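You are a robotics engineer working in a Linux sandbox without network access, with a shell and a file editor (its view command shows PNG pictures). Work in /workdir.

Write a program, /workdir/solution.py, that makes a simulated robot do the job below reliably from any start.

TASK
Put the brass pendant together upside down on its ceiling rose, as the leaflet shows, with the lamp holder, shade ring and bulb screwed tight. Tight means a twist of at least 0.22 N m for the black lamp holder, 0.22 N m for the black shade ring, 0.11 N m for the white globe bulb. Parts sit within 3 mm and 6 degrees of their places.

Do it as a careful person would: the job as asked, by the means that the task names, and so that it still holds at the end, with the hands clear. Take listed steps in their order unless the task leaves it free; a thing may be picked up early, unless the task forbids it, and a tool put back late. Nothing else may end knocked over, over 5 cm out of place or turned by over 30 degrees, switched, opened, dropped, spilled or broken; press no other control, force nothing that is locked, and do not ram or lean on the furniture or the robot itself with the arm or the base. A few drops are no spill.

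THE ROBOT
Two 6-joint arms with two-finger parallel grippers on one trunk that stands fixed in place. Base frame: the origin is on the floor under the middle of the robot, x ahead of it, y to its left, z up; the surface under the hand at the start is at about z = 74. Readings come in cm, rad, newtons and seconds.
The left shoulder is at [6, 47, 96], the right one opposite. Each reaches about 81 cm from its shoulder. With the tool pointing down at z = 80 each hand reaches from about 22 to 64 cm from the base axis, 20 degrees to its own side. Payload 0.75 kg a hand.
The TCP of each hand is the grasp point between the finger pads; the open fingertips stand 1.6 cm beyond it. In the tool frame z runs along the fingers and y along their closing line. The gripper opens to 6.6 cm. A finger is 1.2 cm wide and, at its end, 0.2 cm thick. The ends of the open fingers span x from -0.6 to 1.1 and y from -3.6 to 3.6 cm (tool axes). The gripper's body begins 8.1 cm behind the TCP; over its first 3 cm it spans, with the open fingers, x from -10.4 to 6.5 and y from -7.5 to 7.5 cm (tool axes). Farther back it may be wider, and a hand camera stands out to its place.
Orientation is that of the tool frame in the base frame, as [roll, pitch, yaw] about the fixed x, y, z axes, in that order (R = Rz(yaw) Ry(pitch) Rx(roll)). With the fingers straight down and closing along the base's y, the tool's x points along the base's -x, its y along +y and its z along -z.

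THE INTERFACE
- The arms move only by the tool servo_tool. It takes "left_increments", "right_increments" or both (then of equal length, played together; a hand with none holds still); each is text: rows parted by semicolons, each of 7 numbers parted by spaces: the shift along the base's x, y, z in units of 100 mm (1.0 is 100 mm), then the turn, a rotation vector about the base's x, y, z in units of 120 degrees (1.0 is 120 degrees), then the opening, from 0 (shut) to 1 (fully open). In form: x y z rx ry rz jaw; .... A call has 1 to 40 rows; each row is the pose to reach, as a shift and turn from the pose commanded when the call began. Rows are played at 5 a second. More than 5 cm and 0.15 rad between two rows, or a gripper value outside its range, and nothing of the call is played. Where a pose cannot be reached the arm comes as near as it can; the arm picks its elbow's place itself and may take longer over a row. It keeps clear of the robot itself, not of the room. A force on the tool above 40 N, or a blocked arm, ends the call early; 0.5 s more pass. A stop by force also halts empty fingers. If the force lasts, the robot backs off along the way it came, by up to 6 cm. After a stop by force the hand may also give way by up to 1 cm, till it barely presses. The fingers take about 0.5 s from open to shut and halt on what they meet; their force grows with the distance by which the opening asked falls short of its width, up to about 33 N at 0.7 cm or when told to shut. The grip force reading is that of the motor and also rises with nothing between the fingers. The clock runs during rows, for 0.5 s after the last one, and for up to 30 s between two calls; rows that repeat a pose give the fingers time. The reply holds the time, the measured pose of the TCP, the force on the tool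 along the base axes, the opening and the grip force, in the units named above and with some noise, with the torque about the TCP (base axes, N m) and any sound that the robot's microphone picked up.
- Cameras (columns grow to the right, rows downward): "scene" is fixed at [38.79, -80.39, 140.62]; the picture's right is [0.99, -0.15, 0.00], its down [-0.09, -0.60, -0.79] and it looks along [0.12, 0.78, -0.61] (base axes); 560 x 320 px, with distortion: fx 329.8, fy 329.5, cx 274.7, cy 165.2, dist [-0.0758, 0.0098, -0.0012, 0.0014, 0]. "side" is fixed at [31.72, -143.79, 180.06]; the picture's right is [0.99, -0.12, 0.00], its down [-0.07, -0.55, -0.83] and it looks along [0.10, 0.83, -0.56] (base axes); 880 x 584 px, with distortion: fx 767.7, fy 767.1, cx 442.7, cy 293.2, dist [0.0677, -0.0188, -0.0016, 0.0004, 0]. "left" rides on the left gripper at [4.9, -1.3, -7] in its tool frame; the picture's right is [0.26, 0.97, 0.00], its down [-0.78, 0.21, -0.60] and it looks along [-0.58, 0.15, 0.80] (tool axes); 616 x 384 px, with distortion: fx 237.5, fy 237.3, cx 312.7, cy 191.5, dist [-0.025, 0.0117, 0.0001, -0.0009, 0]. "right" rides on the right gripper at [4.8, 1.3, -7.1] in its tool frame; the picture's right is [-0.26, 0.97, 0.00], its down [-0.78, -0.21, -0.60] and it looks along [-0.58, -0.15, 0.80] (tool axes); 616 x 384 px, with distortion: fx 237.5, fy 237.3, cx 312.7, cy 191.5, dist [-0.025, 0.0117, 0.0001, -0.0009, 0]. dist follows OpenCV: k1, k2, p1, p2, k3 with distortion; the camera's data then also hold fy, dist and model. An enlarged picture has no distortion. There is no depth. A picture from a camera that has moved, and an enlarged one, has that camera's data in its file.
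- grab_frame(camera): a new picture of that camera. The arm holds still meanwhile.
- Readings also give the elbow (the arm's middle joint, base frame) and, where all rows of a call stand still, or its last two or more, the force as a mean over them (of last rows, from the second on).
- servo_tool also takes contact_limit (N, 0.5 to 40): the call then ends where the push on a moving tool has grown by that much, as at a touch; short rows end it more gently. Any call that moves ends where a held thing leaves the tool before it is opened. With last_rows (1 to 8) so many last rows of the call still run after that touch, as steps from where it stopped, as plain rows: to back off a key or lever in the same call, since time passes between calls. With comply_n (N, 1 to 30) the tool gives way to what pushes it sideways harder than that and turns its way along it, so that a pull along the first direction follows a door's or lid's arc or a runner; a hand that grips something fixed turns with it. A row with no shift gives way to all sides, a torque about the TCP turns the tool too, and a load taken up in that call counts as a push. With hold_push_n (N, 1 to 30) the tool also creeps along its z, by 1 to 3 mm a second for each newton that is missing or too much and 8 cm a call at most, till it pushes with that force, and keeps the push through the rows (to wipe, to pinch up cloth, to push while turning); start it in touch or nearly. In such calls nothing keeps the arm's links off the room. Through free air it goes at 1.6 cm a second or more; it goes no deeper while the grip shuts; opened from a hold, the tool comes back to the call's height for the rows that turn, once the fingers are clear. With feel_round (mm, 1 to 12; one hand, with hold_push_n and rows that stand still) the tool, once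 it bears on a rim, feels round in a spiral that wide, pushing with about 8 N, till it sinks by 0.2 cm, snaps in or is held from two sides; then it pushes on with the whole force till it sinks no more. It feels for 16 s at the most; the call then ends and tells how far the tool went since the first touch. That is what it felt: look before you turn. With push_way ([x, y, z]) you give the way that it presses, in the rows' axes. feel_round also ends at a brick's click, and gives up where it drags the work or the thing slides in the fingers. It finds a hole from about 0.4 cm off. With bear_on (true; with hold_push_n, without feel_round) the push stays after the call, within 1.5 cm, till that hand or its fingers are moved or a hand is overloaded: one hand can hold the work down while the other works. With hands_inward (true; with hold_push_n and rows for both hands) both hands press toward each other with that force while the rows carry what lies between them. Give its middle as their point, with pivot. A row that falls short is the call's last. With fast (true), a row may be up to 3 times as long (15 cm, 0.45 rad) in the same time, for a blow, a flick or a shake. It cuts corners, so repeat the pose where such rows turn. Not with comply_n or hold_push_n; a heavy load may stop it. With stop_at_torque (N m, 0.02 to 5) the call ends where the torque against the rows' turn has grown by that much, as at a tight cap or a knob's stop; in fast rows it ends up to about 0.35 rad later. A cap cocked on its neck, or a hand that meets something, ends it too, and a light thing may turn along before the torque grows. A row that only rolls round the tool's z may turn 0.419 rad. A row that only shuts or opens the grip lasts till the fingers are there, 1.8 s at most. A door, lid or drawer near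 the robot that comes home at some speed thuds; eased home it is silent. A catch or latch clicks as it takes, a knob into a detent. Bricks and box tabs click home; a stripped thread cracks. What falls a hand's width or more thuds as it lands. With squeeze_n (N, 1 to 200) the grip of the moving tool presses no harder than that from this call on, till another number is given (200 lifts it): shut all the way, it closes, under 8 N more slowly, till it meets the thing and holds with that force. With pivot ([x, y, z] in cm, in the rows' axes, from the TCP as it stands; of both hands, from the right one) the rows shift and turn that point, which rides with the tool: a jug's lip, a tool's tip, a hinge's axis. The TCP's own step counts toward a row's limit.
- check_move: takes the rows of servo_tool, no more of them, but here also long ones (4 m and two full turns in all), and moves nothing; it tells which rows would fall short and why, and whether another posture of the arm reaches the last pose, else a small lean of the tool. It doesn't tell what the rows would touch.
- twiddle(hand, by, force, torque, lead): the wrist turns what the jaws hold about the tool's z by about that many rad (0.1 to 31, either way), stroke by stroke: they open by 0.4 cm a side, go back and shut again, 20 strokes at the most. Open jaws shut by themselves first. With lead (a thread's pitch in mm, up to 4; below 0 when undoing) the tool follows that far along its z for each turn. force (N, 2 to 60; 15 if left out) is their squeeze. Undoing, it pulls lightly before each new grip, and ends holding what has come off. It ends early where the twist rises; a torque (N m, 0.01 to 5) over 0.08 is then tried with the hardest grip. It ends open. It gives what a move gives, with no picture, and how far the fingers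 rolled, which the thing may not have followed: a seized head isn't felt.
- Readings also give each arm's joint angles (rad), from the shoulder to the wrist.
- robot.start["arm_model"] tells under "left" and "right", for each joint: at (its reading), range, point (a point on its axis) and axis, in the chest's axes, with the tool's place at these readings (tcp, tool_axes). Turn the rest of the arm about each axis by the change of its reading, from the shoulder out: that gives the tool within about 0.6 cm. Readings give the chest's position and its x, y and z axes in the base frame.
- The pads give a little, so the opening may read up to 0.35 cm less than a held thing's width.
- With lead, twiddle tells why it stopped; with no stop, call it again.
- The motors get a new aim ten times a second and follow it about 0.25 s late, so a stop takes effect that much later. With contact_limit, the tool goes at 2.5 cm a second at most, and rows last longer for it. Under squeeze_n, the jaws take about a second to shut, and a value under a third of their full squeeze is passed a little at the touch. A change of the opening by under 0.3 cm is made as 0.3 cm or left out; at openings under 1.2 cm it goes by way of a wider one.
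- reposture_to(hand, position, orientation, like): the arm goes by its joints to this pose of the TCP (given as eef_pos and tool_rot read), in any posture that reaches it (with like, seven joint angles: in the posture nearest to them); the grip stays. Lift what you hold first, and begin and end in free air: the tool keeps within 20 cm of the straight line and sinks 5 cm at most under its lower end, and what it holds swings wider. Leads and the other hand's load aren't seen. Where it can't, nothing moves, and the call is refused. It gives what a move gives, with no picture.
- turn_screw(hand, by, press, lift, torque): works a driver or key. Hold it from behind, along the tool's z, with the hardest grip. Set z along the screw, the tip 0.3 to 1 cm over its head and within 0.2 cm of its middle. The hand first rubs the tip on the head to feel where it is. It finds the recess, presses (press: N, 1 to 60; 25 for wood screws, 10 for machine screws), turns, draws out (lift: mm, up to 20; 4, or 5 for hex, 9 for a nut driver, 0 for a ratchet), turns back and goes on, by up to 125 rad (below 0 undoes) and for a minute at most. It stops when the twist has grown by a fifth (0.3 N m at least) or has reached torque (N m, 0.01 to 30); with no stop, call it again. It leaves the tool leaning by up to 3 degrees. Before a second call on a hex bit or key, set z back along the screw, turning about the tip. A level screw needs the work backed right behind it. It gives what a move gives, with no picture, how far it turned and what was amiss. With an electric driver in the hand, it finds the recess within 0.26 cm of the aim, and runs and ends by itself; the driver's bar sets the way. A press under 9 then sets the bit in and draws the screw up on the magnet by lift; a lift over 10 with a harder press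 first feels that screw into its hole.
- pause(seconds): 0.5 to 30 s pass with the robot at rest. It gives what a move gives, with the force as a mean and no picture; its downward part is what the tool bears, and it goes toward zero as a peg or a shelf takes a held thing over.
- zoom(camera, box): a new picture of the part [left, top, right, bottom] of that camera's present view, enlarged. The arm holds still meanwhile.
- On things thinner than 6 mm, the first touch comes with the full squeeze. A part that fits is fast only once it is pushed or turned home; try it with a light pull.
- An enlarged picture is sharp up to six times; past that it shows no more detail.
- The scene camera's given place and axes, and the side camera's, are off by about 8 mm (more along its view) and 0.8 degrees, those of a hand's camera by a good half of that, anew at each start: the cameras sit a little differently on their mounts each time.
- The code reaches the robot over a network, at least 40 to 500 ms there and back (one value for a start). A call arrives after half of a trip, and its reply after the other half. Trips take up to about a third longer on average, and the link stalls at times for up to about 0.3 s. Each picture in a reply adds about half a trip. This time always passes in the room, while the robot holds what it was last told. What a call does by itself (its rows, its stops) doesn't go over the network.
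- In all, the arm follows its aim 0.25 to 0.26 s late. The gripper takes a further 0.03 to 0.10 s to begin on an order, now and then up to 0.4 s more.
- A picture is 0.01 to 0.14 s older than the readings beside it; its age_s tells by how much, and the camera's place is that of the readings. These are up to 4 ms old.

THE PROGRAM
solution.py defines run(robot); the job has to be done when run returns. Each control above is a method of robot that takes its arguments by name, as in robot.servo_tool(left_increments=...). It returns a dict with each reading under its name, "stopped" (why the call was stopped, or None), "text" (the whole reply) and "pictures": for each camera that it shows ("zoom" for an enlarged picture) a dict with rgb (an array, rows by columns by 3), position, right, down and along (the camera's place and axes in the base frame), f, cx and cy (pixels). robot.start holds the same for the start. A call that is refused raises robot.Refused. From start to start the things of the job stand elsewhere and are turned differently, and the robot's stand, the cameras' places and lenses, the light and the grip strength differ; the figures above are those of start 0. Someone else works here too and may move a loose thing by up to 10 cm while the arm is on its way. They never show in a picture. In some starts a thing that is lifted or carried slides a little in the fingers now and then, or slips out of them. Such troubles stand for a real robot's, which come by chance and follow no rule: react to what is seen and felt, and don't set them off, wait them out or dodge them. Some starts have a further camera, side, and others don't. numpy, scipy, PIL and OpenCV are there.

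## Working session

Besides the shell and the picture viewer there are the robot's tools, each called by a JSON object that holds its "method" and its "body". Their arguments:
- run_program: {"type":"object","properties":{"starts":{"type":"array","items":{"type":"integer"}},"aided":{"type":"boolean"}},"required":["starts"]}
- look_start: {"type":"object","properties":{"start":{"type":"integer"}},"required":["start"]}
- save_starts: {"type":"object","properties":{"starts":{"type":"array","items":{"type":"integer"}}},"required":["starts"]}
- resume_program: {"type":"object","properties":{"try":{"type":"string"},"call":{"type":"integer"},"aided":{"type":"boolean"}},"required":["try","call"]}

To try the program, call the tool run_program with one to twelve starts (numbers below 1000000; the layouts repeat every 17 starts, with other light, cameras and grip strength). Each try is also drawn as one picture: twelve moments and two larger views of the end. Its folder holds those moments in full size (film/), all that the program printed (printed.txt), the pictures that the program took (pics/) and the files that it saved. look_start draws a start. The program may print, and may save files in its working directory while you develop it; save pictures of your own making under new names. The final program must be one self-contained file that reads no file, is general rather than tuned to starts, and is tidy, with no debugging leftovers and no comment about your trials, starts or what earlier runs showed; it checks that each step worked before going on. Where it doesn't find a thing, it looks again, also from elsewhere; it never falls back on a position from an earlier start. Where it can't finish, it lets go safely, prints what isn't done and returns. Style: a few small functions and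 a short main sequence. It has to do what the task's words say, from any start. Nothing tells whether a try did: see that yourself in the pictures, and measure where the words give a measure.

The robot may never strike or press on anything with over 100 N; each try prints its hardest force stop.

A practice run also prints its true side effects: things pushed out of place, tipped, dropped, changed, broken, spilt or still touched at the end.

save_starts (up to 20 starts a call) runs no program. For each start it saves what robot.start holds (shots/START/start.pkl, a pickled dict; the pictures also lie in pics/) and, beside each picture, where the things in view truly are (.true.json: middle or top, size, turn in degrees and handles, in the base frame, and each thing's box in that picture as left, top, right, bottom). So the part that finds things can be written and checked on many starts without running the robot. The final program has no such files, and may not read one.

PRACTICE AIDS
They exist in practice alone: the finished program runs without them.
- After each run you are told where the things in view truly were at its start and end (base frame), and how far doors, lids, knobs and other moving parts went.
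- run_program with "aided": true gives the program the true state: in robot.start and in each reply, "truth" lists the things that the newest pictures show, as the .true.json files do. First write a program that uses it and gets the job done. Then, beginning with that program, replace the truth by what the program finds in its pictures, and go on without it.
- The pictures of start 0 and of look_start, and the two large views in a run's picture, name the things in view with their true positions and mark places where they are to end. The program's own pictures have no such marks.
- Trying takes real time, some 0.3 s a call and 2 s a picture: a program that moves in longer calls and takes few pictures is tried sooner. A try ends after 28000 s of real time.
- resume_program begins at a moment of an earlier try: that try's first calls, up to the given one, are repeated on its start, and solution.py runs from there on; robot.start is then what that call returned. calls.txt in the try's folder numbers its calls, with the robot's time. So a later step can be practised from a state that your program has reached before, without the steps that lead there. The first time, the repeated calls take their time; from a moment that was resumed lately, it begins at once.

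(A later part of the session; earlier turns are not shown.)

```bash
cd /workdir && cat src/a_head.py src/b_kin.py src/c_shot.py src/d_calib.py src/dev.py
```

```text
"""Builds the brass pendant upside down on its ceiling rose. Lengths are in cm, angles in rad."""
import copy
import heapq
import itertools
from collections import namedtuple

import cv2
import numpy as np
from scipy.spatial.transform import Rotation

X, Y, Z = np.eye(3)
YAWS = np.radians(np.arange(0, 360, 15))
TABLE = 74.0
UPPER_ARM, FOREARM, HAND = 30.6, 30.0, 20.0
FULL_OPEN, EMPTY = 6.6, 0.12
TIP = 1.6  # the fingertips stand this far beyond the TCP


class Trouble(Exception):
    """A step did not work out."""


# ---------------------------------------------------------------- geometry

def turn(vector):
    return cv2.Rodrigues(np.asarray(vector, float))[0]


def turn_vector(matrix):
    return Rotation.from_matrix(matrix).as_rotvec()


def frame(place=(0, 0, 0), axes=np.eye(3)):
    pose = np.eye(4)
    pose[:3, :3], pose[:3, 3] = axes, place
    return pose


def inverse(pose):
    return frame(-pose[:3, 3] @ pose[:3, :3], pose[:3, :3].T)


def carry(pose, points):
    return np.asarray(points) @ pose[:3, :3].T + pose[:3, 3]


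def length(vectors):
    return np.sqrt(np.einsum("...i,...i", vectors, vectors))


def unit(vectors):
    return vectors / np.maximum(length(vectors), 1e-9)[..., None]


def nudged(pose, step):
    """The pose shifted by step[:3] and turned about its own origin by step[3:]."""
    return frame(pose[:3, 3] + step[:3], turn(step[3:]) @ pose[:3, :3])


def gap(start, goal):
    """The step that nudges start to goal."""
    return np.r_[goal[:3, 3] - start[:3, 3], turn_vector(goal[:3, :3] @ start[:3, :3].T)]


def raised(pose, height):
    return frame(height * Z) @ pose


def swing(start, goal):
    """The shortest turn that takes one direction to another."""
    axis = np.cross(start, goal)
    return turn(unit(axis) * np.arctan2(length(axis), np.dot(start, goal)))


def level(vector):
    return vector * [1, 1, 0]


def heading(vector):
    return np.arctan2(vector[1], vector[0])


def tilt(pose):
    return np.arccos(np.clip(pose[2, 2], -1, 1))


def drum(radius, low, high):
    """Points round the two ends of a cylinder."""
    return np.array([(radius * np.cos(a), radius * np.sin(a), z) for a in YAWS for z in (low, high)])


def tool_axes(yaw, lean=0.0):
    """Fingers down, then leaning so that they point toward yaw, which is the way the camera looks."""
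    return turn(yaw * Z) @ turn((np.pi - lean) * Y)


# ---------------------------------------------------------------- where a hand truly is

class Linkage:
    """An arm's geometry, with the flaws that part its readings from its true pose."""

    # joint offsets, joint gains, sag, shoulder shift and tilt, camera shift and turn
    SPREAD = np.repeat([0.05, 0.005, 0.005, 1.0, 0.005, 0.4, 0.008], [6, 6, 3, 3, 3, 3, 3])
    USUAL = np.array([0, 0.7, 1.1, 0, 1.3, 0])

    def __init__(self, shoulder, mount):
        self.shoulder, self.mount = shoulder, mount
        self.flaws = np.zeros(len(self.SPREAD))
        self.tips = None  # the point between the fingertips, as the camera sees it

    def wrist(self, pose):
        return pose[:3, 3] - HAND * pose[:3, 2] - self.shoulder

    def joints(self, pose):
        """Joint angles for a pose as read; out of reach, those of the stretched arm."""
        wrist = self.wrist(pose)
        swivel = heading(wrist)
        bend = (wrist @ wrist - UPPER_ARM ** 2 - FOREARM ** 2) / (2 * UPPER_ARM * FOREARM)
        elbow = np.arccos(np.clip(bend, -1, 1))
        upper = (np.arctan2(length(wrist[:2]), wrist[2])
                 - np.arctan2(FOREARM * np.sin(elbow), UPPER_ARM + FOREARM * np.cos(elbow)))
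        rest = (turn(swivel * Z) @ turn((upper + elbow) * Y)).T @ pose[:3, :3]
        return np.array([swivel, upper, elbow, np.arctan2(rest[1, 2], rest[0, 2]),
                         np.arccos(np.clip(rest[2, 2], -1, 1)), np.arctan2(rest[2, 1], -rest[2, 0])])

    def chain(self, joints):
        place, axes = np.zeros(3), np.eye(3)
        for angle, axis, link in zip(joints, (Z, Y, Y, Z, Y, Z), (0, UPPER_ARM, FOREARM, 0, HAND, 0)):
            axes = axes @ turn(angle * axis)
            place = place + link * axes[:, 2]
        return frame(place, axes)

    def true(self, read, flaws=None):
        flaws = self.flaws if flaws is None else flaws
        joints = self.joints(read)
        bent = joints + flaws[:6] + flaws[6:12] * (joints - self.USUAL)
        levers = np.sin(np.cumsum(joints[[1, 2, 4]])) * [1.0, 0.7, 0.3]
        bent[[1, 2, 4]] += flaws[12:15] * np.cumsum(levers[::-1])[::-1]
        base = frame(self.shoulder + flaws[15:18], turn(flaws[18:21]))
        return base @ self.chain(bent) @ inverse(frame(self.shoulder) @ self.chain(joints)) @ read

    def read(self, true):
        read = nudged(true, gap(self.true(true), true))
        return nudged(read, gap(self.true(read), true))

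    def camera(self, flaws=None):
        """The camera's true pose in the tool frame."""
        return nudged(self.mount, (self.flaws if flaws is None else flaws)[21:])


def camera_frame(data):
    axes = np.array([data["right"], data["down"], data["along"]]).T
    return frame(data["position"], turn(turn_vector(axes)))


def read_pose(readings, side):
    return frame(readings[side + "_eef_pos"], Rotation.from_euler("xyz", readings[side + "_tool_rot"]).as_matrix())


# ---------------------------------------------------------------- pictures

# Convex pieces of a finger in the tool frame, y counted outward from its pad.
FINGER = [np.array(piece, float) for piece in (
    [(0.85, 0, TIP), (0.85, 0.2, TIP), (-0.15, 0, TIP), (2.3, 0, -4), (2.3, 2.5, -4), (-3.7, 0.6, -5), (-3.7, 2.5, -5)],
    [(2.2, 0.2, -3.5), (2.2, 2.5, -3.5), (2.9, 0.2, -4.9), (2.9, 2.6, -4.9), (2.6, 0.3, -6), (2.6, 2.6, -6),
     (-3.7, 0.6, -5), (-3.7, 2.6, -5), (-3, 0.5, -10), (-3, 5, -10), (2, 0.5, -9), (2, 4, -9)])]

# Least and greatest brightness, redness and yellowness, against the table's wood.
COLOURS = {
    "wood": [(-0.55, -0.08, -0.15), (0.35, 0.08, 0.15)], "pine": [(-0.15, 0.02, 0.07), (9, 0.15, 0.28)],
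    "walnut": [(-9, 0.07, -9), (-0.2, 0.4, 0.28)], "brass": [(-9, -0.2, 0.3), (9, 0.45, 9)],
    "black": [(-9, -9, -9), (-0.8, 0.03, 0.1)], "white": [(-1.2, -0.3, -9), (9, -0.07, -0.08)],
    "red": [(-9, 0.4, -9), (9, 9, 0.3)],
}


class Shot:
    """A picture, with the means to relate its pixels to places."""

    def __init__(self, data, linkage=None, opening=FULL_OPEN):
        self.rgb = np.asarray(data["rgb"], np.float32)
        self.soft = np.sqrt(blur(self.rgb, 0.7) + 6)
        self.size = np.array(self.rgb.shape[1::-1])
        self.focal = np.array([data["f"], data.get("fy", data["f"])])
        self.centre = np.array([data["cx"], data["cy"]])
        self.distortion = np.array(data.get("dist", np.zeros(5)), float)
        self.linkage, self.opening = linkage, opening
        self.pose = camera_frame(data)
        self.clear = np.pad(np.ones(self.size[::-1] - 2, np.uint8), 1)
        if linkage:
            self.read = self.pose @ inverse(linkage.mount)
            self.update()

    def update(self):
        """Takes over what is known of the arm's flaws, and masks the fingers."""
        self.tool = self.linkage.true(self.read)
        self.pose = self.tool @ self.linkage.camera()
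        self.clear[1:-1, 1:-1] = 1
        for piece, side in itertools.product(FINGER, (-1, 1)):
            corners = self.project(carry(self.tool, (piece + self.opening / 2 * Y) * [1, side, 1]))
            hull = cv2.convexHull(corners.round().astype(np.int32))
            cv2.fillConvexPoly(self.clear, hull, 0)
            cv2.polylines(self.clear, [hull], True, 0, int(self.focal[0] / 60))

    def project(self, points, pose=None):
        local = carry(inverse(self.pose if pose is None else pose), points)
        depth = np.maximum(local[..., 2], 0.05 * length(local))
        x, y = local[..., 0] / depth, local[..., 1] / depth
        k1, k2, p1, p2, k3 = self.distortion
        r2 = np.minimum(x * x + y * y, 3.0)
        radial = 1 + r2 * (k1 + r2 * (k2 + r2 * k3))
        bent = [x * radial + 2 * p1 * x * y + p2 * (r2 + 2 * x * x), y * radial + p1 * (r2 + 2 * y * y) + 2 * p2 * x * y]
        return np.stack(bent, -1) * self.focal + self.centre

    def shows(self, points, covers=()):
        seen = sample(self.clear, self.project(points), cv2.INTER_NEAREST) > 0
        for shape, pose in covers:
            seen &= ~shape.hides(carry(inverse(pose), points), carry(inverse(pose), self.pose[:3, 3]))
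        return seen


def sample(image, pixels, how=cv2.INTER_LINEAR):
    if not pixels.size:
        return np.zeros(pixels.shape[:-1] + image.shape[2:], image.dtype)
    flat = pixels.astype(np.float32).reshape(len(pixels), -1, 2)
    return cv2.remap(image, flat, None, how).reshape(pixels.shape[:-1] + image.shape[2:])


def plane(cell, height=TABLE):
    """A grid of places over the whole table, indexed by x and y."""
    x, y = np.meshgrid(np.arange(10, 90, cell), np.arange(-75, 75, cell), indexing="ij")
    return np.dstack([x, y, np.full_like(x, height)]).astype(np.float32)


def blur(image, sigma):
    return cv2.GaussianBlur(image.astype(np.float32), (0, 0), sigma)


def tones(shot):
    """Brightness, redness and yellowness of each pixel, as logarithms."""
    red, green, blue = np.log(blur(shot.rgb, 1.0) + 8).transpose(2, 0, 1)
    return np.dstack([(red + green) / 2, red - green, green - blue])


def wood_tone(shot):
    """The tones of the table top near the camera."""
    places = plane(1.5).reshape(-1, 3)
    places = places[shot.shows(places)]
    nearest = places[np.argsort(length(places - shot.pose[:3, 3]) + 2 * abs(places[:, 0] - 45))[:500]]
    seen = sample(tones(shot), shot.project(nearest))
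    woody = seen[(seen[:, 1] > 0.02) & (seen[:, 1] + seen[:, 2] > 0.16) & (seen[:, 2] < 0.5) & (seen[:, 0] > 4.3)]
    return np.median(woody, 0) if len(woody) > 20 else np.float32([5.0, 0.12, 0.19])


def against_wood(shot):
    return tones(shot) - wood_tone(shot)


def has_colour(tone, colour):
    low, high = np.float32(COLOURS[colour])
    return ((low < tone) & (tone < high)).all(-1)


# ---------------------------------------------------------------- learning the arms' flaws from the wood grain

GRAIN_CELL = 0.125


def grain_map(shot, grid):
    """The wood grain as seen from above, and where whole patches of it are usable."""
    pixels = shot.project(grid)
    rays = grid - shot.pose[:3, 3]
    sharp = length(rays) ** 2 / -rays[..., 2] / shot.focal[0] < 0.3
    tone = against_wood(shot)
    wood = cv2.medianBlur(np.uint8(has_colour(tone, "wood")), 5) & shot.clear
    usable = sample(cv2.erode(wood, np.ones((5, 5))), pixels, cv2.INTER_NEAREST) & sharp
    light = sample(tone[..., 0], pixels) * usable
    grain = (light - blur(light, 5) / (blur(usable, 5) + 1e-6)) * usable
    return np.clip(grain, -0.08, 0.08), cv2.blur(usable.astype(np.float32), (29, 29)) > 0.9


def match_grain(first, second, search, half=14):
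    """Pairs of cells that show the same patch of grain in two maps."""
    both = np.zeros_like(first[1])
    edge = half + search
    both[edge:-edge:20, edge:-edge:20] = (first[1] & second[1])[edge:-edge:20, edge:-edge:20]
    cells = np.argwhere(both)
    pairs = []
    for i, j in cells[::len(cells) // 50 + 1]:
        scores = cv2.matchTemplate(second[0][i - edge:i + edge + 1, j - edge:j + edge + 1],
                                   first[0][i - half:i + half + 1, j - half:j + half + 1], cv2.TM_CCOEFF_NORMED)
        a, b = np.unravel_index(scores.argmax(), scores.shape)
        if scores[a, b] > 0.5 and 0 < min(a, b) and max(a, b) < 2 * search:
            pairs.append([(i, j), (i + a - search + crest(*scores[a - 1:a + 2, b]),
                                   j + b - search + crest(*scores[a, b - 1:b + 2]))])
    if len(pairs) < 8:
        return np.zeros((0, 2, 2))
    pairs = np.array(pairs, float)
    agree = cv2.estimateAffine2D(pairs[:, 0].copy(), pairs[:, 1].copy(), ransacReprojThreshold=1 + search / 10)[1]
    return pairs[(agree.ravel() > 0) & (agree.sum() >= 7)]


def crest(before, peak, after):
    return 0.5 * (after - before) / np.maximum(2 * peak - before - after, 1e-9)


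def solve(misses, start, usual, spread, rounds):
    """Robust least squares with a prior; misses are in units of their noise, each round names its outlier limit."""
    values = start.copy()
    for limit in rounds:
        miss = misses(values)
        slopes = np.array([misses(values + step) - miss for step in np.diag(spread * 1e-3)]).T * 1e3
        weighted = slopes.T / (1 + (miss / limit) ** 2)
        values -= spread * np.linalg.solve(weighted @ slopes + np.eye(len(values)),
                                           weighted @ miss + (values - usual) / spread)
    return values


def calibrate(linkages, shots, search):
    """Fits both arms' flaws so that all their pictures agree on where the grain lies."""
    grid = plane(GRAIN_CELL)
    owner = [linkages.index(shot.linkage) for shot in shots]
    spread = np.tile(Linkage.SPREAD, len(linkages))
    maps = [grain_map(shot, grid) for shot in shots]
    which, rays = [], []
    for pair in itertools.combinations(range(len(shots)), 2):
        for cells in match_grain(maps[pair[0]], maps[pair[1]], search):
            places = grid[0, 0] + np.c_[cells * GRAIN_CELL, [0, 0]]
            which.append(pair)
            rays.append([unit(carry(inverse(shots[k].pose), place)) for k, place in zip(pair, places)])
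    if len(which) < 100:
        raise Trouble("the hand cameras do not show enough of the table to find the hands' true places")
    which, rays = np.array(which), np.array(rays)

    def misses(values):
        flaws = values.reshape(len(linkages), -1)[owner]
        poses = np.array([s.linkage.true(s.read, f) @ s.linkage.camera(f) for s, f in zip(shots, flaws)])[which]
        ways = np.einsum("nkij,nkj->nki", poses[..., :3, :3], rays)
        spans = (TABLE - poses[..., 2, 3]) / ways[..., 2]
        hits = poses[..., :2, 3] + ways[..., :2] * spans[..., None]
        drift = [s.linkage.true(s.read, f)[:3, 3] - s.read[:3, 3] for s, f in zip(shots, flaws)]
        tips = [carry(s.linkage.camera(f), s.linkage.tips) - TIP * Z for s, f in zip(shots, flaws)
                if s.linkage.tips is not None]
        apart = (hits[:, 0] - hits[:, 1]) / length(spans)[:, None]
        return np.r_[apart.ravel() / 0.003, np.ravel(drift) / 2, np.ravel(tips) / 0.07]

    known = np.concatenate([linkage.flaws for linkage in linkages])
    known = solve(misses, known, 0 * known, spread, (search, search / 4, 1))
    note('calib', search, len(which), np.median(abs(misses(known))) * 0.003 * 237, np.bincount(which.ravel()))  #DEV
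    for linkage, flaws in zip(linkages, known.reshape(len(linkages), -1)):
        linkage.flaws = flaws
    for shot in shots:
        shot.update()


# ================= DEV ONLY
import pickle, time
np.set_printoptions(suppress=True, linewidth=200, precision=2)
DEV = dict(calls=0, truth={}, fits=[], v=1, t=0, shots=[], log=open("log.txt", "w"))
SHORT = {"rose": "rose", "collar": "collar", "sleeve": "sleeve", "boss": "boss", "dome": "shade", "washer": "washer", "holder": "holder", "shade ring": "ring", "globe": "bulb", "block": "block", "leaflet": "leaflet"}
def note(*a, v=1):
    a = [round(float(x), 3) if isinstance(x, (float, np.floating)) else x for x in a]
    print("[%d %.0fs]" % (DEV["calls"], DEV["t"]), *a, file=DEV["log"], flush=True)
    if v < 1: print("[%d %.0fs]" % (DEV["calls"], DEV["t"]), *a)
def take_truth(r):
    for t in r.get("truth") or []:
        for k, n in SHORT.items():
            if k in t["name"]: DEV["truth"][n] = t
def tr(*names):
    return " | ".join("%s %s yaw %s tilt %s" % (n, DEV["truth"][n]["centre"], DEV["truth"][n]["yaw"], DEV["truth"][n]["tilt"]) for n in names if n in DEV["truth"])
class Spy:
    def __init__(s, robot):
        s.r, s.start, s.Refused = robot, robot.start, robot.Refused
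        take_truth(robot.start)
    def __getattr__(s, name):
        def call(**kw):
            r = getattr(s.r, name)(**kw)
            DEV["calls"] += 1; DEV["t"] = r.get("t", DEV["t"]); take_truth(r)
            side = kw.get("hand") or ("left" if "left_increments" in kw else "right")
            extra = [l for l in r["text"].split("\n") if not l.startswith(("t:", "left_", "right_", "chest", "left joints", "right joints", "taken", "stopped")) and "it has an f" not in l]
            opts = {k: v for k, v in kw.items() if "increments" not in k}
            if name not in ("zoom", "grab_frame") and (extra or r["stopped"] or opts):
                note("  >", name, side, opts, "STOP:" + str(r["stopped"]) if r["stopped"] else "", extra or "", r.get(side + "_eef_pos"), "F", r.get(side + "_ft_force"), "M", r.get(side + "_moment"), "open", r.get(side + "_opening"), r.get(side + "_grasp_force"))
            return r
        return call
_fit = fit
def draw(shot, items):
    im = (255 * (shot.rgb[..., ::-1] / 255) ** 0.7).astype(np.uint8).copy()
    for shape, pose, col in items:
        P = carry(pose, shape.edges(carry(inverse(pose), shot.pose[:3, 3]))[0])
        for (u, v), ok in zip(shot.project(P), shot.shows(P)):
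            if abs(u) < 5000 and abs(v) < 5000: cv2.circle(im, (int(round(u * 16)), int(round(v * 16))), 20, col if ok else (255, 0, 0), -1, cv2.LINE_AA, 4)
    return im
def fit(shots, shape, guess, slack, covers=()):
    pose, q = _fit(shots, shape, guess, slack, covers)
    if not shots[0].distortion.any():
        name = next((n for n, s in SHAPES.items() if s is shape), "x")
        f = "fit_%04d_%s_%d.jpg" % (DEV["calls"], name, len(DEV["fits"]))
        im = draw(shots[0], [(shape, pose, (0, 255, 0))]); cv2.putText(im, "%.2f" % q, (5, 378), 0, 0.8, (0, 0, 255), 2)
        cv2.imwrite(f, im)
        DEV["fits"].append(dict(file=f, guess=guess, pose=pose, q=q, slack=slack, name=name, covers=[(next((n for n, s in SHAPES.items() if s is c), "x"), p) for c, p in covers],
                                shots=[dict(pose=s.pose, tool=getattr(s, "tool", None), opening=s.opening, f=s.focal[0], c=s.centre, sum=float(s.rgb.astype(float).sum())) for s in shots]))
    return pose, q
def dev_end(**more):
    pickle.dump(dict(fits=DEV["fits"], truth=DEV["truth"], **more), open("dev.pkl", "wb"))
```

```bash
cd /workdir && cat src/e_edges.py src/f_hand.py
```

```text
# ---------------------------------------------------------------- shapes, and fitting their edges to pictures

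class Shape:
    """Turned bodies on one axis, each a closed (radius, height) outline, and one convex body between flat faces.

    Circles and globes (radius, height) and lines are the crisp edges by which pictures show it."""

    CELL, ROUGH = 0.02, 0.1

    def __init__(self, bodies=(), circles=(), lines=(), faces=((0, 0, 0, -99),), globes=()):
        self.globes = globes
        self.bodies = [np.array(body, float) for body in bodies]
        self.circles = np.array(circles, float).reshape(-1, 2)
        self.lines = np.array(lines, float).reshape(-1, 2, 3)
        self.faces = np.array(faces, float)
        self.radius, self.height = np.vstack(self.bodies + [(0, 0)]).max(0)
        self.solid = cv2.erode(self.section(self.CELL, 3), np.ones((5, 5)))
        self.around = cv2.distanceTransform(1 - self.section(self.ROUGH, 120), cv2.DIST_L2, 5) * self.ROUGH

    def section(self, cell, border):
        image = np.zeros((int(self.height / cell) + border, int(self.radius / cell) + border), np.uint8)
        for body in self.bodies:
            cv2.fillPoly(image, [(body / cell).round().astype(np.int32)], 1)
        return image

    def plus(self, other, height):
        return Shape(self.bodies + [body + (0, height) for body in other.bodies],
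                     np.vstack([self.circles, other.circles + (0, height)]), self.lines, self.faces)

    def core(self):
        """Points well inside the first body."""
        middle = self.bodies[0].mean(0)
        return np.vstack([drum(radius, height, height)[::4] for radius, height in (self.bodies[0] + middle) / 2])

    def distance(self, points):
        cells = np.stack([points[..., 2], length(points[..., :2])], -1) / self.ROUGH
        cells = cells.round().astype(int).clip(0, np.array(self.around.shape) - 1)
        turned = np.hypot(self.around[cells[..., 0], cells[..., 1]], np.minimum(points[..., 2], 0))
        return np.minimum(turned, (points @ self.faces[:, :3].T - self.faces[:, 3]).max(-1))

    def hides(self, points, eye):
        along = points[:, None] + unit(eye - points)[:, None] * np.r_[0.05:3:0.06, 3:20:0.1][:, None]
        cells = np.dstack([length(along[..., :2]), along[..., 2]]) / self.CELL
        return sample(self.solid, cells, cv2.INTER_NEAREST).any(1)

    def edges(self, eye):
        """Points on the edges that show from eye, and the edges' directions there."""
        points, ways, lines = [], [], list(self.lines)
        for radius, height in self.circles:
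            angles = np.linspace(0, 2 * np.pi, int(16 + 16 * min(radius, 5)), endpoint=False)
            points.append(np.c_[radius * np.cos(angles), radius * np.sin(angles), 0 * angles + height])
            ways.append(np.c_[-np.sin(angles), np.cos(angles), 0 * angles])
        for radius, height in self.globes:
            sine = radius / length(eye - height * Z)
            rim = drum(radius * np.sqrt(1 - sine ** 2), radius * sine, radius * sine) @ swing(Z, eye - height * Z).T
            points.append(rim + height * Z)
            ways.append(unit(np.cross(rim, eye - height * Z)))
        for body in self.bodies:
            for (r0, z0), (r1, z1) in zip(body, body[1:]):
                grazing = (r0 + (eye[2] - z0) * (r1 - r0) / (z1 - z0)) / length(eye[:2]) if z1 > z0 + 0.12 else 1
                for side in (-1, 1) if abs(grazing) < 1 else ():
                    angle = np.arctan2(eye[1], eye[0]) + side * np.arccos(grazing)
                    lines.append(np.array([(r0, 0, z0), (r1, 0, z1)]) @ turn(angle * Z).T)
        for start, end in lines:
            count = int(np.clip(6 * length(np.cross(end - start, unit(eye - start))), 1, 24))
            points.append(start + np.outer((np.arange(count) + 0.5) / count, end - start))
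            ways.append(np.tile(unit(end - start), (count, 1)))
        points, ways = np.vstack(points), np.vstack(ways)
        seen = ~self.hides(points, eye)
        return points[seen], ways[seen]


def slab(half, height):
    corners = [(half, half, height), (-half, half, height), (-half, -half, height), (half, -half, height)]
    return list(zip(corners, np.roll(corners, 1, 0))), [(*way, half) for way in (X, -X, Y, -Y)] + [(*Z, height)]


def hoop(inner, outer, height):
    return [(inner, 0), (outer, 0), (outer, height), (inner, height)]


GLOBE = 4.85  # height of the middle of the bulb's globe
SHAPES = {
    "rose": Shape([[(0, 0), (5.5, 0), (5.5, 1.8), (5.5, 3.1), (5.2, 3.55), (2, 3.8), (0.5, 3.8), (0.48, 12), (0.38, 12.1),
                    (0, 12.1)]], [(5.5, 1.8), (5.5, 3.1), (0.38, 12.1)], *slab(9.5, 1.8)),
    "collar": Shape([[(0.565, 0), (2, 0), (2, 0.9), (1.45, 1.6), (0.565, 1.6)]],
                    [(2, 0), (2, 0.9), (1.45, 1.6), (0.565, 1.6), (0.565, 0)]),
    "sleeve": Shape([hoop(0.58, 1.45, 4)], [(1.45, 0.05), (1.45, 3.95), (0.58, 3.9), (0.58, 0.1)]),
    "boss": Shape([[(0.565, 0), (1.45, 0), (2.7, 0.6), (2.7, 1.6), (0.565, 1.6)]],
                  [(2.7, 0.6), (2.7, 1.6), (0.565, 1.6), (1.45, 0), (0.565, 0)]),
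    "holder": Shape([[(0, 0), (2.5, 0), (2.5, 1.2), (1.95, 1.2), (1.95, 4.6), (1.52, 4.6), (1.38, 4.45), (1.38, 2), (0, 2)]],
                    [(2.5, 0.05), (2.5, 1.15), (1.95, 4.55), (1.52, 4.6), (1.38, 4.45)]),
    "shade": Shape([[(2.08, 0), (4.5, 0), (6.5, 1), (7.9, 2.6), (8.5, 4.02), (8.42, 4.12), (7.7, 2.7), (6.35, 1.2),
                     (4.45, 0.14), (2.08, 0.14)]], [(8.42, 4.12), (2.08, 0.14)]),
    "washer": Shape([hoop(2.08, 2.7, 0.8)], [(2.7, 0), (2.7, 0.8), (2.08, 0.72), (2.08, 0.08)]),
    "ring": Shape([hoop(1.99, 2.7, 1.2)], [(2.68, 0.04), (2.68, 1.16), (1.99, 1.12), (1.99, 0.08)]),
    "bulb": Shape([[(0, 0), (1.1, 0), (1.3, 0.4), (1.3, 1.7), (1.55, 1.7), (1.58, 2.5)]
                   + [(2.25 * np.cos(a), GLOBE + 2.25 * np.sin(a)) for a in np.linspace(-0.68, np.pi / 2, 20)]],
                  [(1.1, 0), (1.55, 1.7)], globes=[(2.25, GLOBE)]),
    "block": Shape([hoop(1.4, 3.5, 2)], [(1.4, 2)], *slab(3.5, 2)),
    "leaflet": Shape(faces=[(-0.89, 0, 0.45, 0), (*Y, 21), (*-Y, 21), (*Z, 26.5), (*X, 19.3)]),
}
STEM_END = Shape([[(0, 9), (0.5, 9), (0.5, 11), (0.47, 11), (0.47, 12), (0.38, 12.1), (0, 12.1)]], [(0.38, 12.1), (0.47, 12)])


def fingertips(opening):
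    lines = np.array([[(0.82, 0, TIP), (-0.14, 0, TIP)], [(0.82, 0.21, TIP), (1.36, 1.15, -0.9)],
                      [(-0.14, 0, TIP), (-1.05, 0.26, -0.6)]])
    return Shape(lines=[(lines + opening / 2 * Y) * [1, side, 1] + 0.04 * Y for side in (-1, 1)])


class EdgeScan:
    """How sharply a picture changes across a shape's edges, to either side of where a pose puts them."""

    def __init__(self, shot, shape, pose, reach, covers=()):
        local, ways = shape.edges(carry(inverse(pose), shot.pose[:3, 3]))
        points, ways = carry(pose, local), ways @ pose[:3, :3].T
        seen = shot.shows(points, covers)
        self.share, self.reach = seen.mean(), reach
        points, ways = points[seen], ways[seen]
        self.pixels = shot.project(points)
        along = unit(shot.project(points + 0.01 * ways) - self.pixels)
        self.across = along[:, ::-1] * (1, -1)
        pull = np.array([((shot.project(points + 0.01 * axis) - self.pixels) * self.across).sum(1) * 100
                         for axis in (X, Y, Z)]).T
        self.slopes = np.c_[pull, np.cross(points - pose[:3, 3], pull)]
        line = self.pixels[:, None] + self.across[:, None] * np.arange(-reach - 1, reach + 2)[:, None]
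        colours = np.mean([sample(shot.soft, line + k * along[:, None]) for k in (-3, -1.5, 0, 1.5, 3)], 0)
        clear = sample(shot.clear, line, cv2.INTER_NEAREST)
        self.sharpness = length(colours[:, 2:] - colours[:, :-2]) * clear[:, 2:] * clear[:, :-2]

    def nearest(self, window):
        """Per point, how many pixels off the likeliest edge lies, and how far to trust it (0 to 1)."""
        s = self.sharpness
        peaks = np.where((s[:, 1:-1] >= s[:, :-2]) & (s[:, 1:-1] > s[:, 2:]), s[:, 1:-1], 0)
        best = (peaks * np.exp(-0.5 * (np.arange(1 - self.reach, self.reach) / window) ** 2)).argmax(1)
        rows = np.arange(len(s))
        offset = best + 1 - self.reach + crest(s[rows, best], s[rows, best + 1], s[rows, best + 2]).clip(-1, 1)
        return offset, clarity(peaks[rows, best])


def clarity(sharpness):
    return sharpness ** 2 / (sharpness ** 2 + 0.6 ** 2)


def coarse_steps(scan, slack):
    """Yields the two distinct steps, within the slack, that lay the most edge points on edges."""
    moves, sizes, modes = np.linalg.svd(scan.slopes @ slack, full_matrices=False)
    sizes = sizes[:3] * abs(moves[:, :3]).max(0) + 1e-9
    ranges = [np.linspace(-1, 1, 2 * n + 1)[:, None] * span / size * mode * (n > 0)
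              for size, mode, most in zip(sizes, modes, (20, 20, 4))
              for span in [min(2.5 * size, scan.reach)] for n in [min(int(span / 1.5), most)]]
    trials = (ranges[0][:, None, None] + ranges[1][:, None] + ranges[2]).reshape(-1, 6)
    offsets = (trials @ (scan.slopes @ slack).T).round().astype(int) + scan.reach + 1
    worth = cv2.GaussianBlur(clarity(scan.sharpness / 2), (0, 1), max(1.0, scan.reach / 25))
    worth = np.pad(worth, ((0, 0), (1, 1)))[np.arange(len(worth)), offsets.clip(0, 2 * scan.reach + 2)]
    worth = worth.mean(1) * (1 - 0.01 * length(trials) ** 2)
    for _ in range(2):
        best = worth.argmax()
        yield slack @ trials[best]
        worth[abs(offsets - offsets[best]).max(1) < 6] = 0


def leeway(shift, angle, axes=np.eye(3)):
    """How far a pose may be off along and about some axes."""
    return np.kron(np.eye(2), axes) * np.r_[np.broadcast_to(shift, 3), np.broadcast_to(angle, 3)]


def refine(shots, shape, pose, guess, slack, covers):
    for window in (5, 3, 2, 1.5, 1.5):
        scans = [EdgeScan(shot, shape, pose, 12, covers) for shot in shots]
        offset, trust = np.hstack([scan.nearest(window) for scan in scans])
        slopes = np.vstack([scan.slopes for scan in scans]) @ slack
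        spent, step = np.linalg.pinv(slack) @ gap(guess, pose), np.zeros(6)
        for _ in range(4):
            weighted = slopes.T * trust / (1 + ((offset - slopes @ step) / (0.4 * window)) ** 2) / 4
            step = np.linalg.solve(weighted @ slopes + np.eye(6), weighted @ offset - spent)
        pose = nudged(pose, slack @ step)
    agree = trust / (1 + ((offset - slopes @ step) / 1.6) ** 4)
    return pose, agree.sum() / (len(agree) + 5) * min(1.0, 3 * max(scan.share for scan in scans))


def fit(shots, shape, guess, slack, covers=()):
    """The pose near the guess that best explains the pictures' edges, and the share of edges that bear it out."""
    distance = length(shots[0].pose[:3, 3] - carry(guess, shape.height / 2 * Z))
    reach = int(np.clip(2.5 * np.linalg.norm(slack[:3], 2) * shots[0].focal[0] / distance, 12, 80))
    scan = EdgeScan(shots[0], shape, guess, reach, covers)
    if scan.share < 0.12:
        return guess, 0.0
    starts = [guess] + [nudged(guess, step) for step in coarse_steps(scan, slack)]
    return max((refine(shots, shape, start, guess, slack, covers) for start in starts), key=lambda found: found[1])


# ---------------------------------------------------------------- moving a hand

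# Balls (x, y, z, radius) that fill a finger, y counted outward from its pad, and the rest of the gripper.
FINGER_BALLS = np.array([(0, 0.1, 1.5, 0.15), (0.7, 0.1, 1.5, 0.15), (-0.4, 0.45, 0, 0.45), (0.8, 0.45, 0, 0.45),
                         (-1.1, 0.9, -2, 0.8), (1, 0.9, -2, 0.8), (-2.5, 1.5, -4.5, 1.2), (-0.4, 1.5, -4.5, 1.2),
                         (1.7, 1.5, -4.5, 1.2), (-2, 2, -7, 1.7), (1.2, 2, -7, 1.7)])
BODY_BALLS = np.array([(x, y, -10.3, 1.8) for x in (-1.8, 1.8) for y in range(-6, 7, 2)]
                      + [(x, y, z, 1.7) for x in (-10, -7.5, -5) for y in (-1.2, 1.2) for z in (-9.7, -12.5)]
                      + [(5.3, y, z, 1.7) for y in (-1.3, 1.3) for z in (-8.5, -11)]
                      + [(0, 0, z, 3.6) for z in (-14, -17, -20)])
REACH = 59.3  # of the wrist, from the shoulder
STIFFNESS = 22000  # of the shoulder and the elbow, in N cm per rad
SAG = np.array([0, 0.02, 0.011, 0, 0, 0])  # how far the joints hang past their command
HOVER = 4.0
BLOCKED = 22  # an upward push, in N, beyond what the joints' friction feigns
STILL = np.zeros(6)


class Hand:
    def __init__(self, robot, side, readings):
        self.robot, self.side, self.readings = robot, side, readings
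        self.sign = 1 if side == "left" else -1
        first = robot.start["pictures"][side]
        shoulder = np.add(robot.start["arm_model"][side]["point"][1], readings["chest position"])
        self.linkage = Linkage(shoulder, inverse(read_pose(readings, side)) @ camera_frame(first))
        self.first_shot = Shot(first, self.linkage)
        self.wood = wood_tone(self.first_shot)
        self.jaw, self.aim = FULL_OPEN, -Z  # the commanded opening, and direction of the tool
        self.load, self.hold = None, None  # what it holds, and that thing's pose in the tool frame

    @property
    def read(self):
        return read_pose(self.readings, self.side)

    @property
    def pose(self):
        return self.linkage.true(self.read)

    @property
    def opening(self):
        return self.readings[self.side + "_opening"]

    @property
    def wrist_roll(self):
        return self.linkage.joints(self.read)[5]

    @property
    def twist(self):
        return -self.read[:3, 2] @ self.readings[self.side + "_moment"]

    @property
    def push(self):
        return self.readings[self.side + "_ft_force"][2]

    def grips(self, name):
        return max(EMPTY, PARTS[name].width - 0.7) < self.opening < PARTS[name].span + 0.4

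    def range(self, places):
        return length(level(places - self.linkage.shoulder))

    def balls(self, pose, opening):
        """Centres and radii of balls that fill the fingers, the gripper and the forearm."""
        fingers = [(FINGER_BALLS + [0, opening / 2, 0, 0]) * [1, side, 1, 1] for side in (-1, 1)]
        balls = np.vstack(fingers + [BODY_BALLS])
        swivel, upper = self.linkage.joints(pose)[:2]
        elbow = self.linkage.shoulder + UPPER_ARM * turn(swivel * Z) @ turn(upper * Y) @ Z
        forearm = np.linspace(carry(pose, -HAND * Z), elbow, 10)
        return np.vstack([carry(pose, balls[:, :3]), forearm]), np.r_[balls[:, 3], np.full(len(forearm), 4.0)]

    def strain(self, pose):
        """How hard it is for the arm to take a pose and to hover over it; infinite if it cannot."""
        pose = frame(-self.linkage.flaws[15:18]) @ pose
        stretch = length(self.linkage.wrist(pose) + [0 * Z, HOVER * Z]).max()
        if not 18 < stretch < REACH:
            return np.inf
        _, upper, _, twist, pitch, roll = self.linkage.joints(pose) - self.linkage.flaws[:6]
        if upper > 1.4 or abs(twist) > 1.3 or not 0.14 < pitch < 2.1 or abs(roll) > 2.85:
            return np.inf
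        return ((max(0, stretch - 53, 28 - stretch) / 5) ** 2 + 0.3 * twist ** 2 + 0.05 * roll ** 2
                + 10 * max(0, 0.3 - pitch))

    def play(self, steps, **options):
        rows = "; ".join(" ".join("%.5f" % value for value in (*step[:3] / 10, *step[3:] / np.radians(120),
                                                              self.jaw / FULL_OPEN)) for step in steps)
        reply = self.robot.servo_tool(**{self.side + "_increments": rows}, **options)
        self.readings.update(reply)
        self.aim = turn(steps[-1][3:]) @ self.aim
        if self.load and "left the tool" in (reply["stopped"] or ""):
            name, self.load = self.load, None
            raise Trouble("the %s slipped out of the fingers" % name)
        return reply["stopped"]

    def nudge(self, shift, turning=(0, 0, 0)):
        self.play([np.r_[shift, turning]] * 2)

    def slacken(self):
        """Commands the pose in which the arm stays where it is without straining any way."""
        command = frame(self.linkage.shoulder) @ self.linkage.chain(self.linkage.joints(self.read) - SAG)
        self.aim = command[:3, 2]
        self.readings.update(self.robot.reposture_to(
            hand=self.side, position=command[:3, 3].tolist(), like=self.readings[self.side + "_joint angles"],
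            orientation=Rotation.from_matrix(command[:3, :3]).as_euler("xyz").tolist()))

    def roll(self, angle, pace, **options):
        """Turns the wrist's last joint alone; a positive angle screws in."""
        rows = int(abs(angle) / pace) + 1
        return self.play([np.r_[0, 0, 0, self.aim * angle * (row + 1) / rows] for row in range(rows)], **options)

    def lean_on(self, force):
        """Winds up the shoulder and the elbow so that the tool, held fast, presses straight down."""
        joints = self.linkage.joints(self.read)
        levers = np.r_[0, np.cumsum(np.sin(np.cumsum(joints[1:3]))[::-1] * (FOREARM, UPPER_ARM))[::-1], 0, 0, 0]
        step = gap(self.linkage.chain(joints), self.linkage.chain(joints + levers * force / STIFFNESS))
        self.play(np.outer([0.3, 0.6, 1], step))

    def follow(self, path):
        """Plays poses as read, one a row."""
        for first in range(0, len(path), 20):
            start = path[first - 1] if first else self.read
            stopped = self.play([gap(start, pose) for pose in path[first:first + 20]])
            if stopped:
                raise Trouble("the %s hand was %s" % (self.side, stopped))

    def line(self, start, goal, pace=2.0):
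        """The poses as read that lead straight from one pose to another."""
        start = self.linkage.read(start)
        step = gap(start, self.linkage.read(goal))
        rows = int(max(length(step[:3]) / pace, length(step[3:]) / 0.12) + 0.98)
        return [nudged(start, step * (row + 1) / rows) for row in range(rows)]

    def arc(self, start, goal):
        """The poses as read through which the joints turn evenly from one pose to another."""
        start, goal = (self.linkage.joints(self.linkage.read(pose)) for pose in (start, goal))
        rows = 2
        while True:
            path = [frame(self.linkage.shoulder) @ self.linkage.chain(j) for j in np.linspace(start, goal, rows + 1)]
            steps = np.array([gap(*pair) for pair in zip(path, path[1:])])
            excess = max(length(steps[:, :3]).max() / 3.0, length(steps[:, 3:]).max() / 0.13)
            if excess <= 1:
                return path[1:]
            rows = int(rows * excess) + 1

    def go(self, goal, pace=2.0):
        self.follow(self.line(self.pose, goal, pace))

    def lower(self, goal, step=0.4):
        """Comes down to a pose in small, corrected steps, in which the joints' friction always acts the same way.

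        It ends early where something bears the hand."""
        if self.pose[2, 3] > goal[2, 3] + 3.3:
            self.go(raised(goal, 2.5), 0.8)
        heights = [self.pose[2, 3] - goal[2, 3]]
        while heights[-1] > 0.12 and len(heights) < 35:
            self.play([gap(self.read, self.linkage.read(raised(goal, max(heights[-1] - step, -0.03))))])
            heights.append(self.pose[2, 3] - goal[2, 3])
            if self.push > BLOCKED or len(heights) > 3 and heights[-4] - step / 2 < heights[-1] < 0.95:
                break
        note('   lower', gap(self.pose, goal)[:3], np.degrees(gap(self.pose, goal)[3:]), np.array(heights), self.push, v=2)  #DEV
        if heights[-1] > 1.4:
            self.rise()
            raise Trouble("something is in the way under the %s hand" % self.side)

    def rise(self, height=HOVER):
        goal = raised(self.pose, height)
        for _ in range(2):
            if self.pose[2, 3] < goal[2, 3] - 1:
                self.go(goal, 1.0)

    def wiggle(self, goal, rows=10, radius=0.4):
        """Goes to a near pose in narrowing circles, which keeps the joints from sticking."""
        step = gap(self.read, self.linkage.read(goal))
        shares = np.arange(1, rows + 1) / rows
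        self.play([step * min(1, 1.6 * share) + radius * min(1, 1.4 * (1 - share)) * np.r_[turn(1.3 * row * Z)[0], 0, 0, 0]
                   for row, share in enumerate(shares)])

    def set_jaw(self, opening, **options):
        self.jaw = float(np.clip(opening, 0, FULL_OPEN))
        self.play([STILL] * 3, **options)

    def sees(self, points):
        """Which of some points in the tool frame the camera sees past the fingers and the load."""
        view = copy.copy(self.first_shot)
        view.opening, view.clear = self.opening, view.clear.copy()
        view.update()
        hidden = SHAPES[self.load].hides(carry(inverse(self.hold), points), (inverse(self.hold) @ self.linkage.camera())[:3, 3])
        return view.shows(carry(view.tool, points)) & ~hidden

    def shoot(self):
        return Shot(self.robot.grab_frame(camera=self.side)["pictures"][self.side], self.linkage, self.opening)

    def close_up(self, points):
        pixels = self.first_shot.project(points, self.pose @ self.linkage.camera())
        size = self.first_shot.size
        low = np.clip(pixels.min(0), 0, size - 40)
        high = np.clip(pixels.max(0), low + 40, size)
        reply = self.robot.zoom(camera=self.side, box=[int(value) for value in (*low, *high)])
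        return Shot(reply["pictures"]["zoom"], self.linkage, self.opening)

    def colour_share(self, shot, points, colour, covers):
        """The share of some points that have a colour in a picture; none, if most are out of its sight."""
        seen = shot.shows(points, covers)
        if seen.mean() < 0.25:
            return 0.0
        return has_colour(sample(tones(shot) - self.wood, shot.project(points[seen])), colour).mean()

    def sight_fingers(self):
        """Ties the camera's place on the gripper to the fingertips in its picture."""
        shot = self.close_up(carry(self.pose, drum(4.6, 0, TIP) * [0.5, 1, 1]))
        shot.clear[1:-1, 1:-1] = 1
        pose, agreement = fit([shot], fingertips(self.opening), shot.tool, leeway(0.3, 1e-5))
        note('fingers', self.side, agreement, carry(inverse(pose), shot.tool[:3, 3]))  #DEV
        if agreement > 0.55:
            self.linkage.tips = carry(inverse(shot.pose) @ pose, TIP * Z)
```

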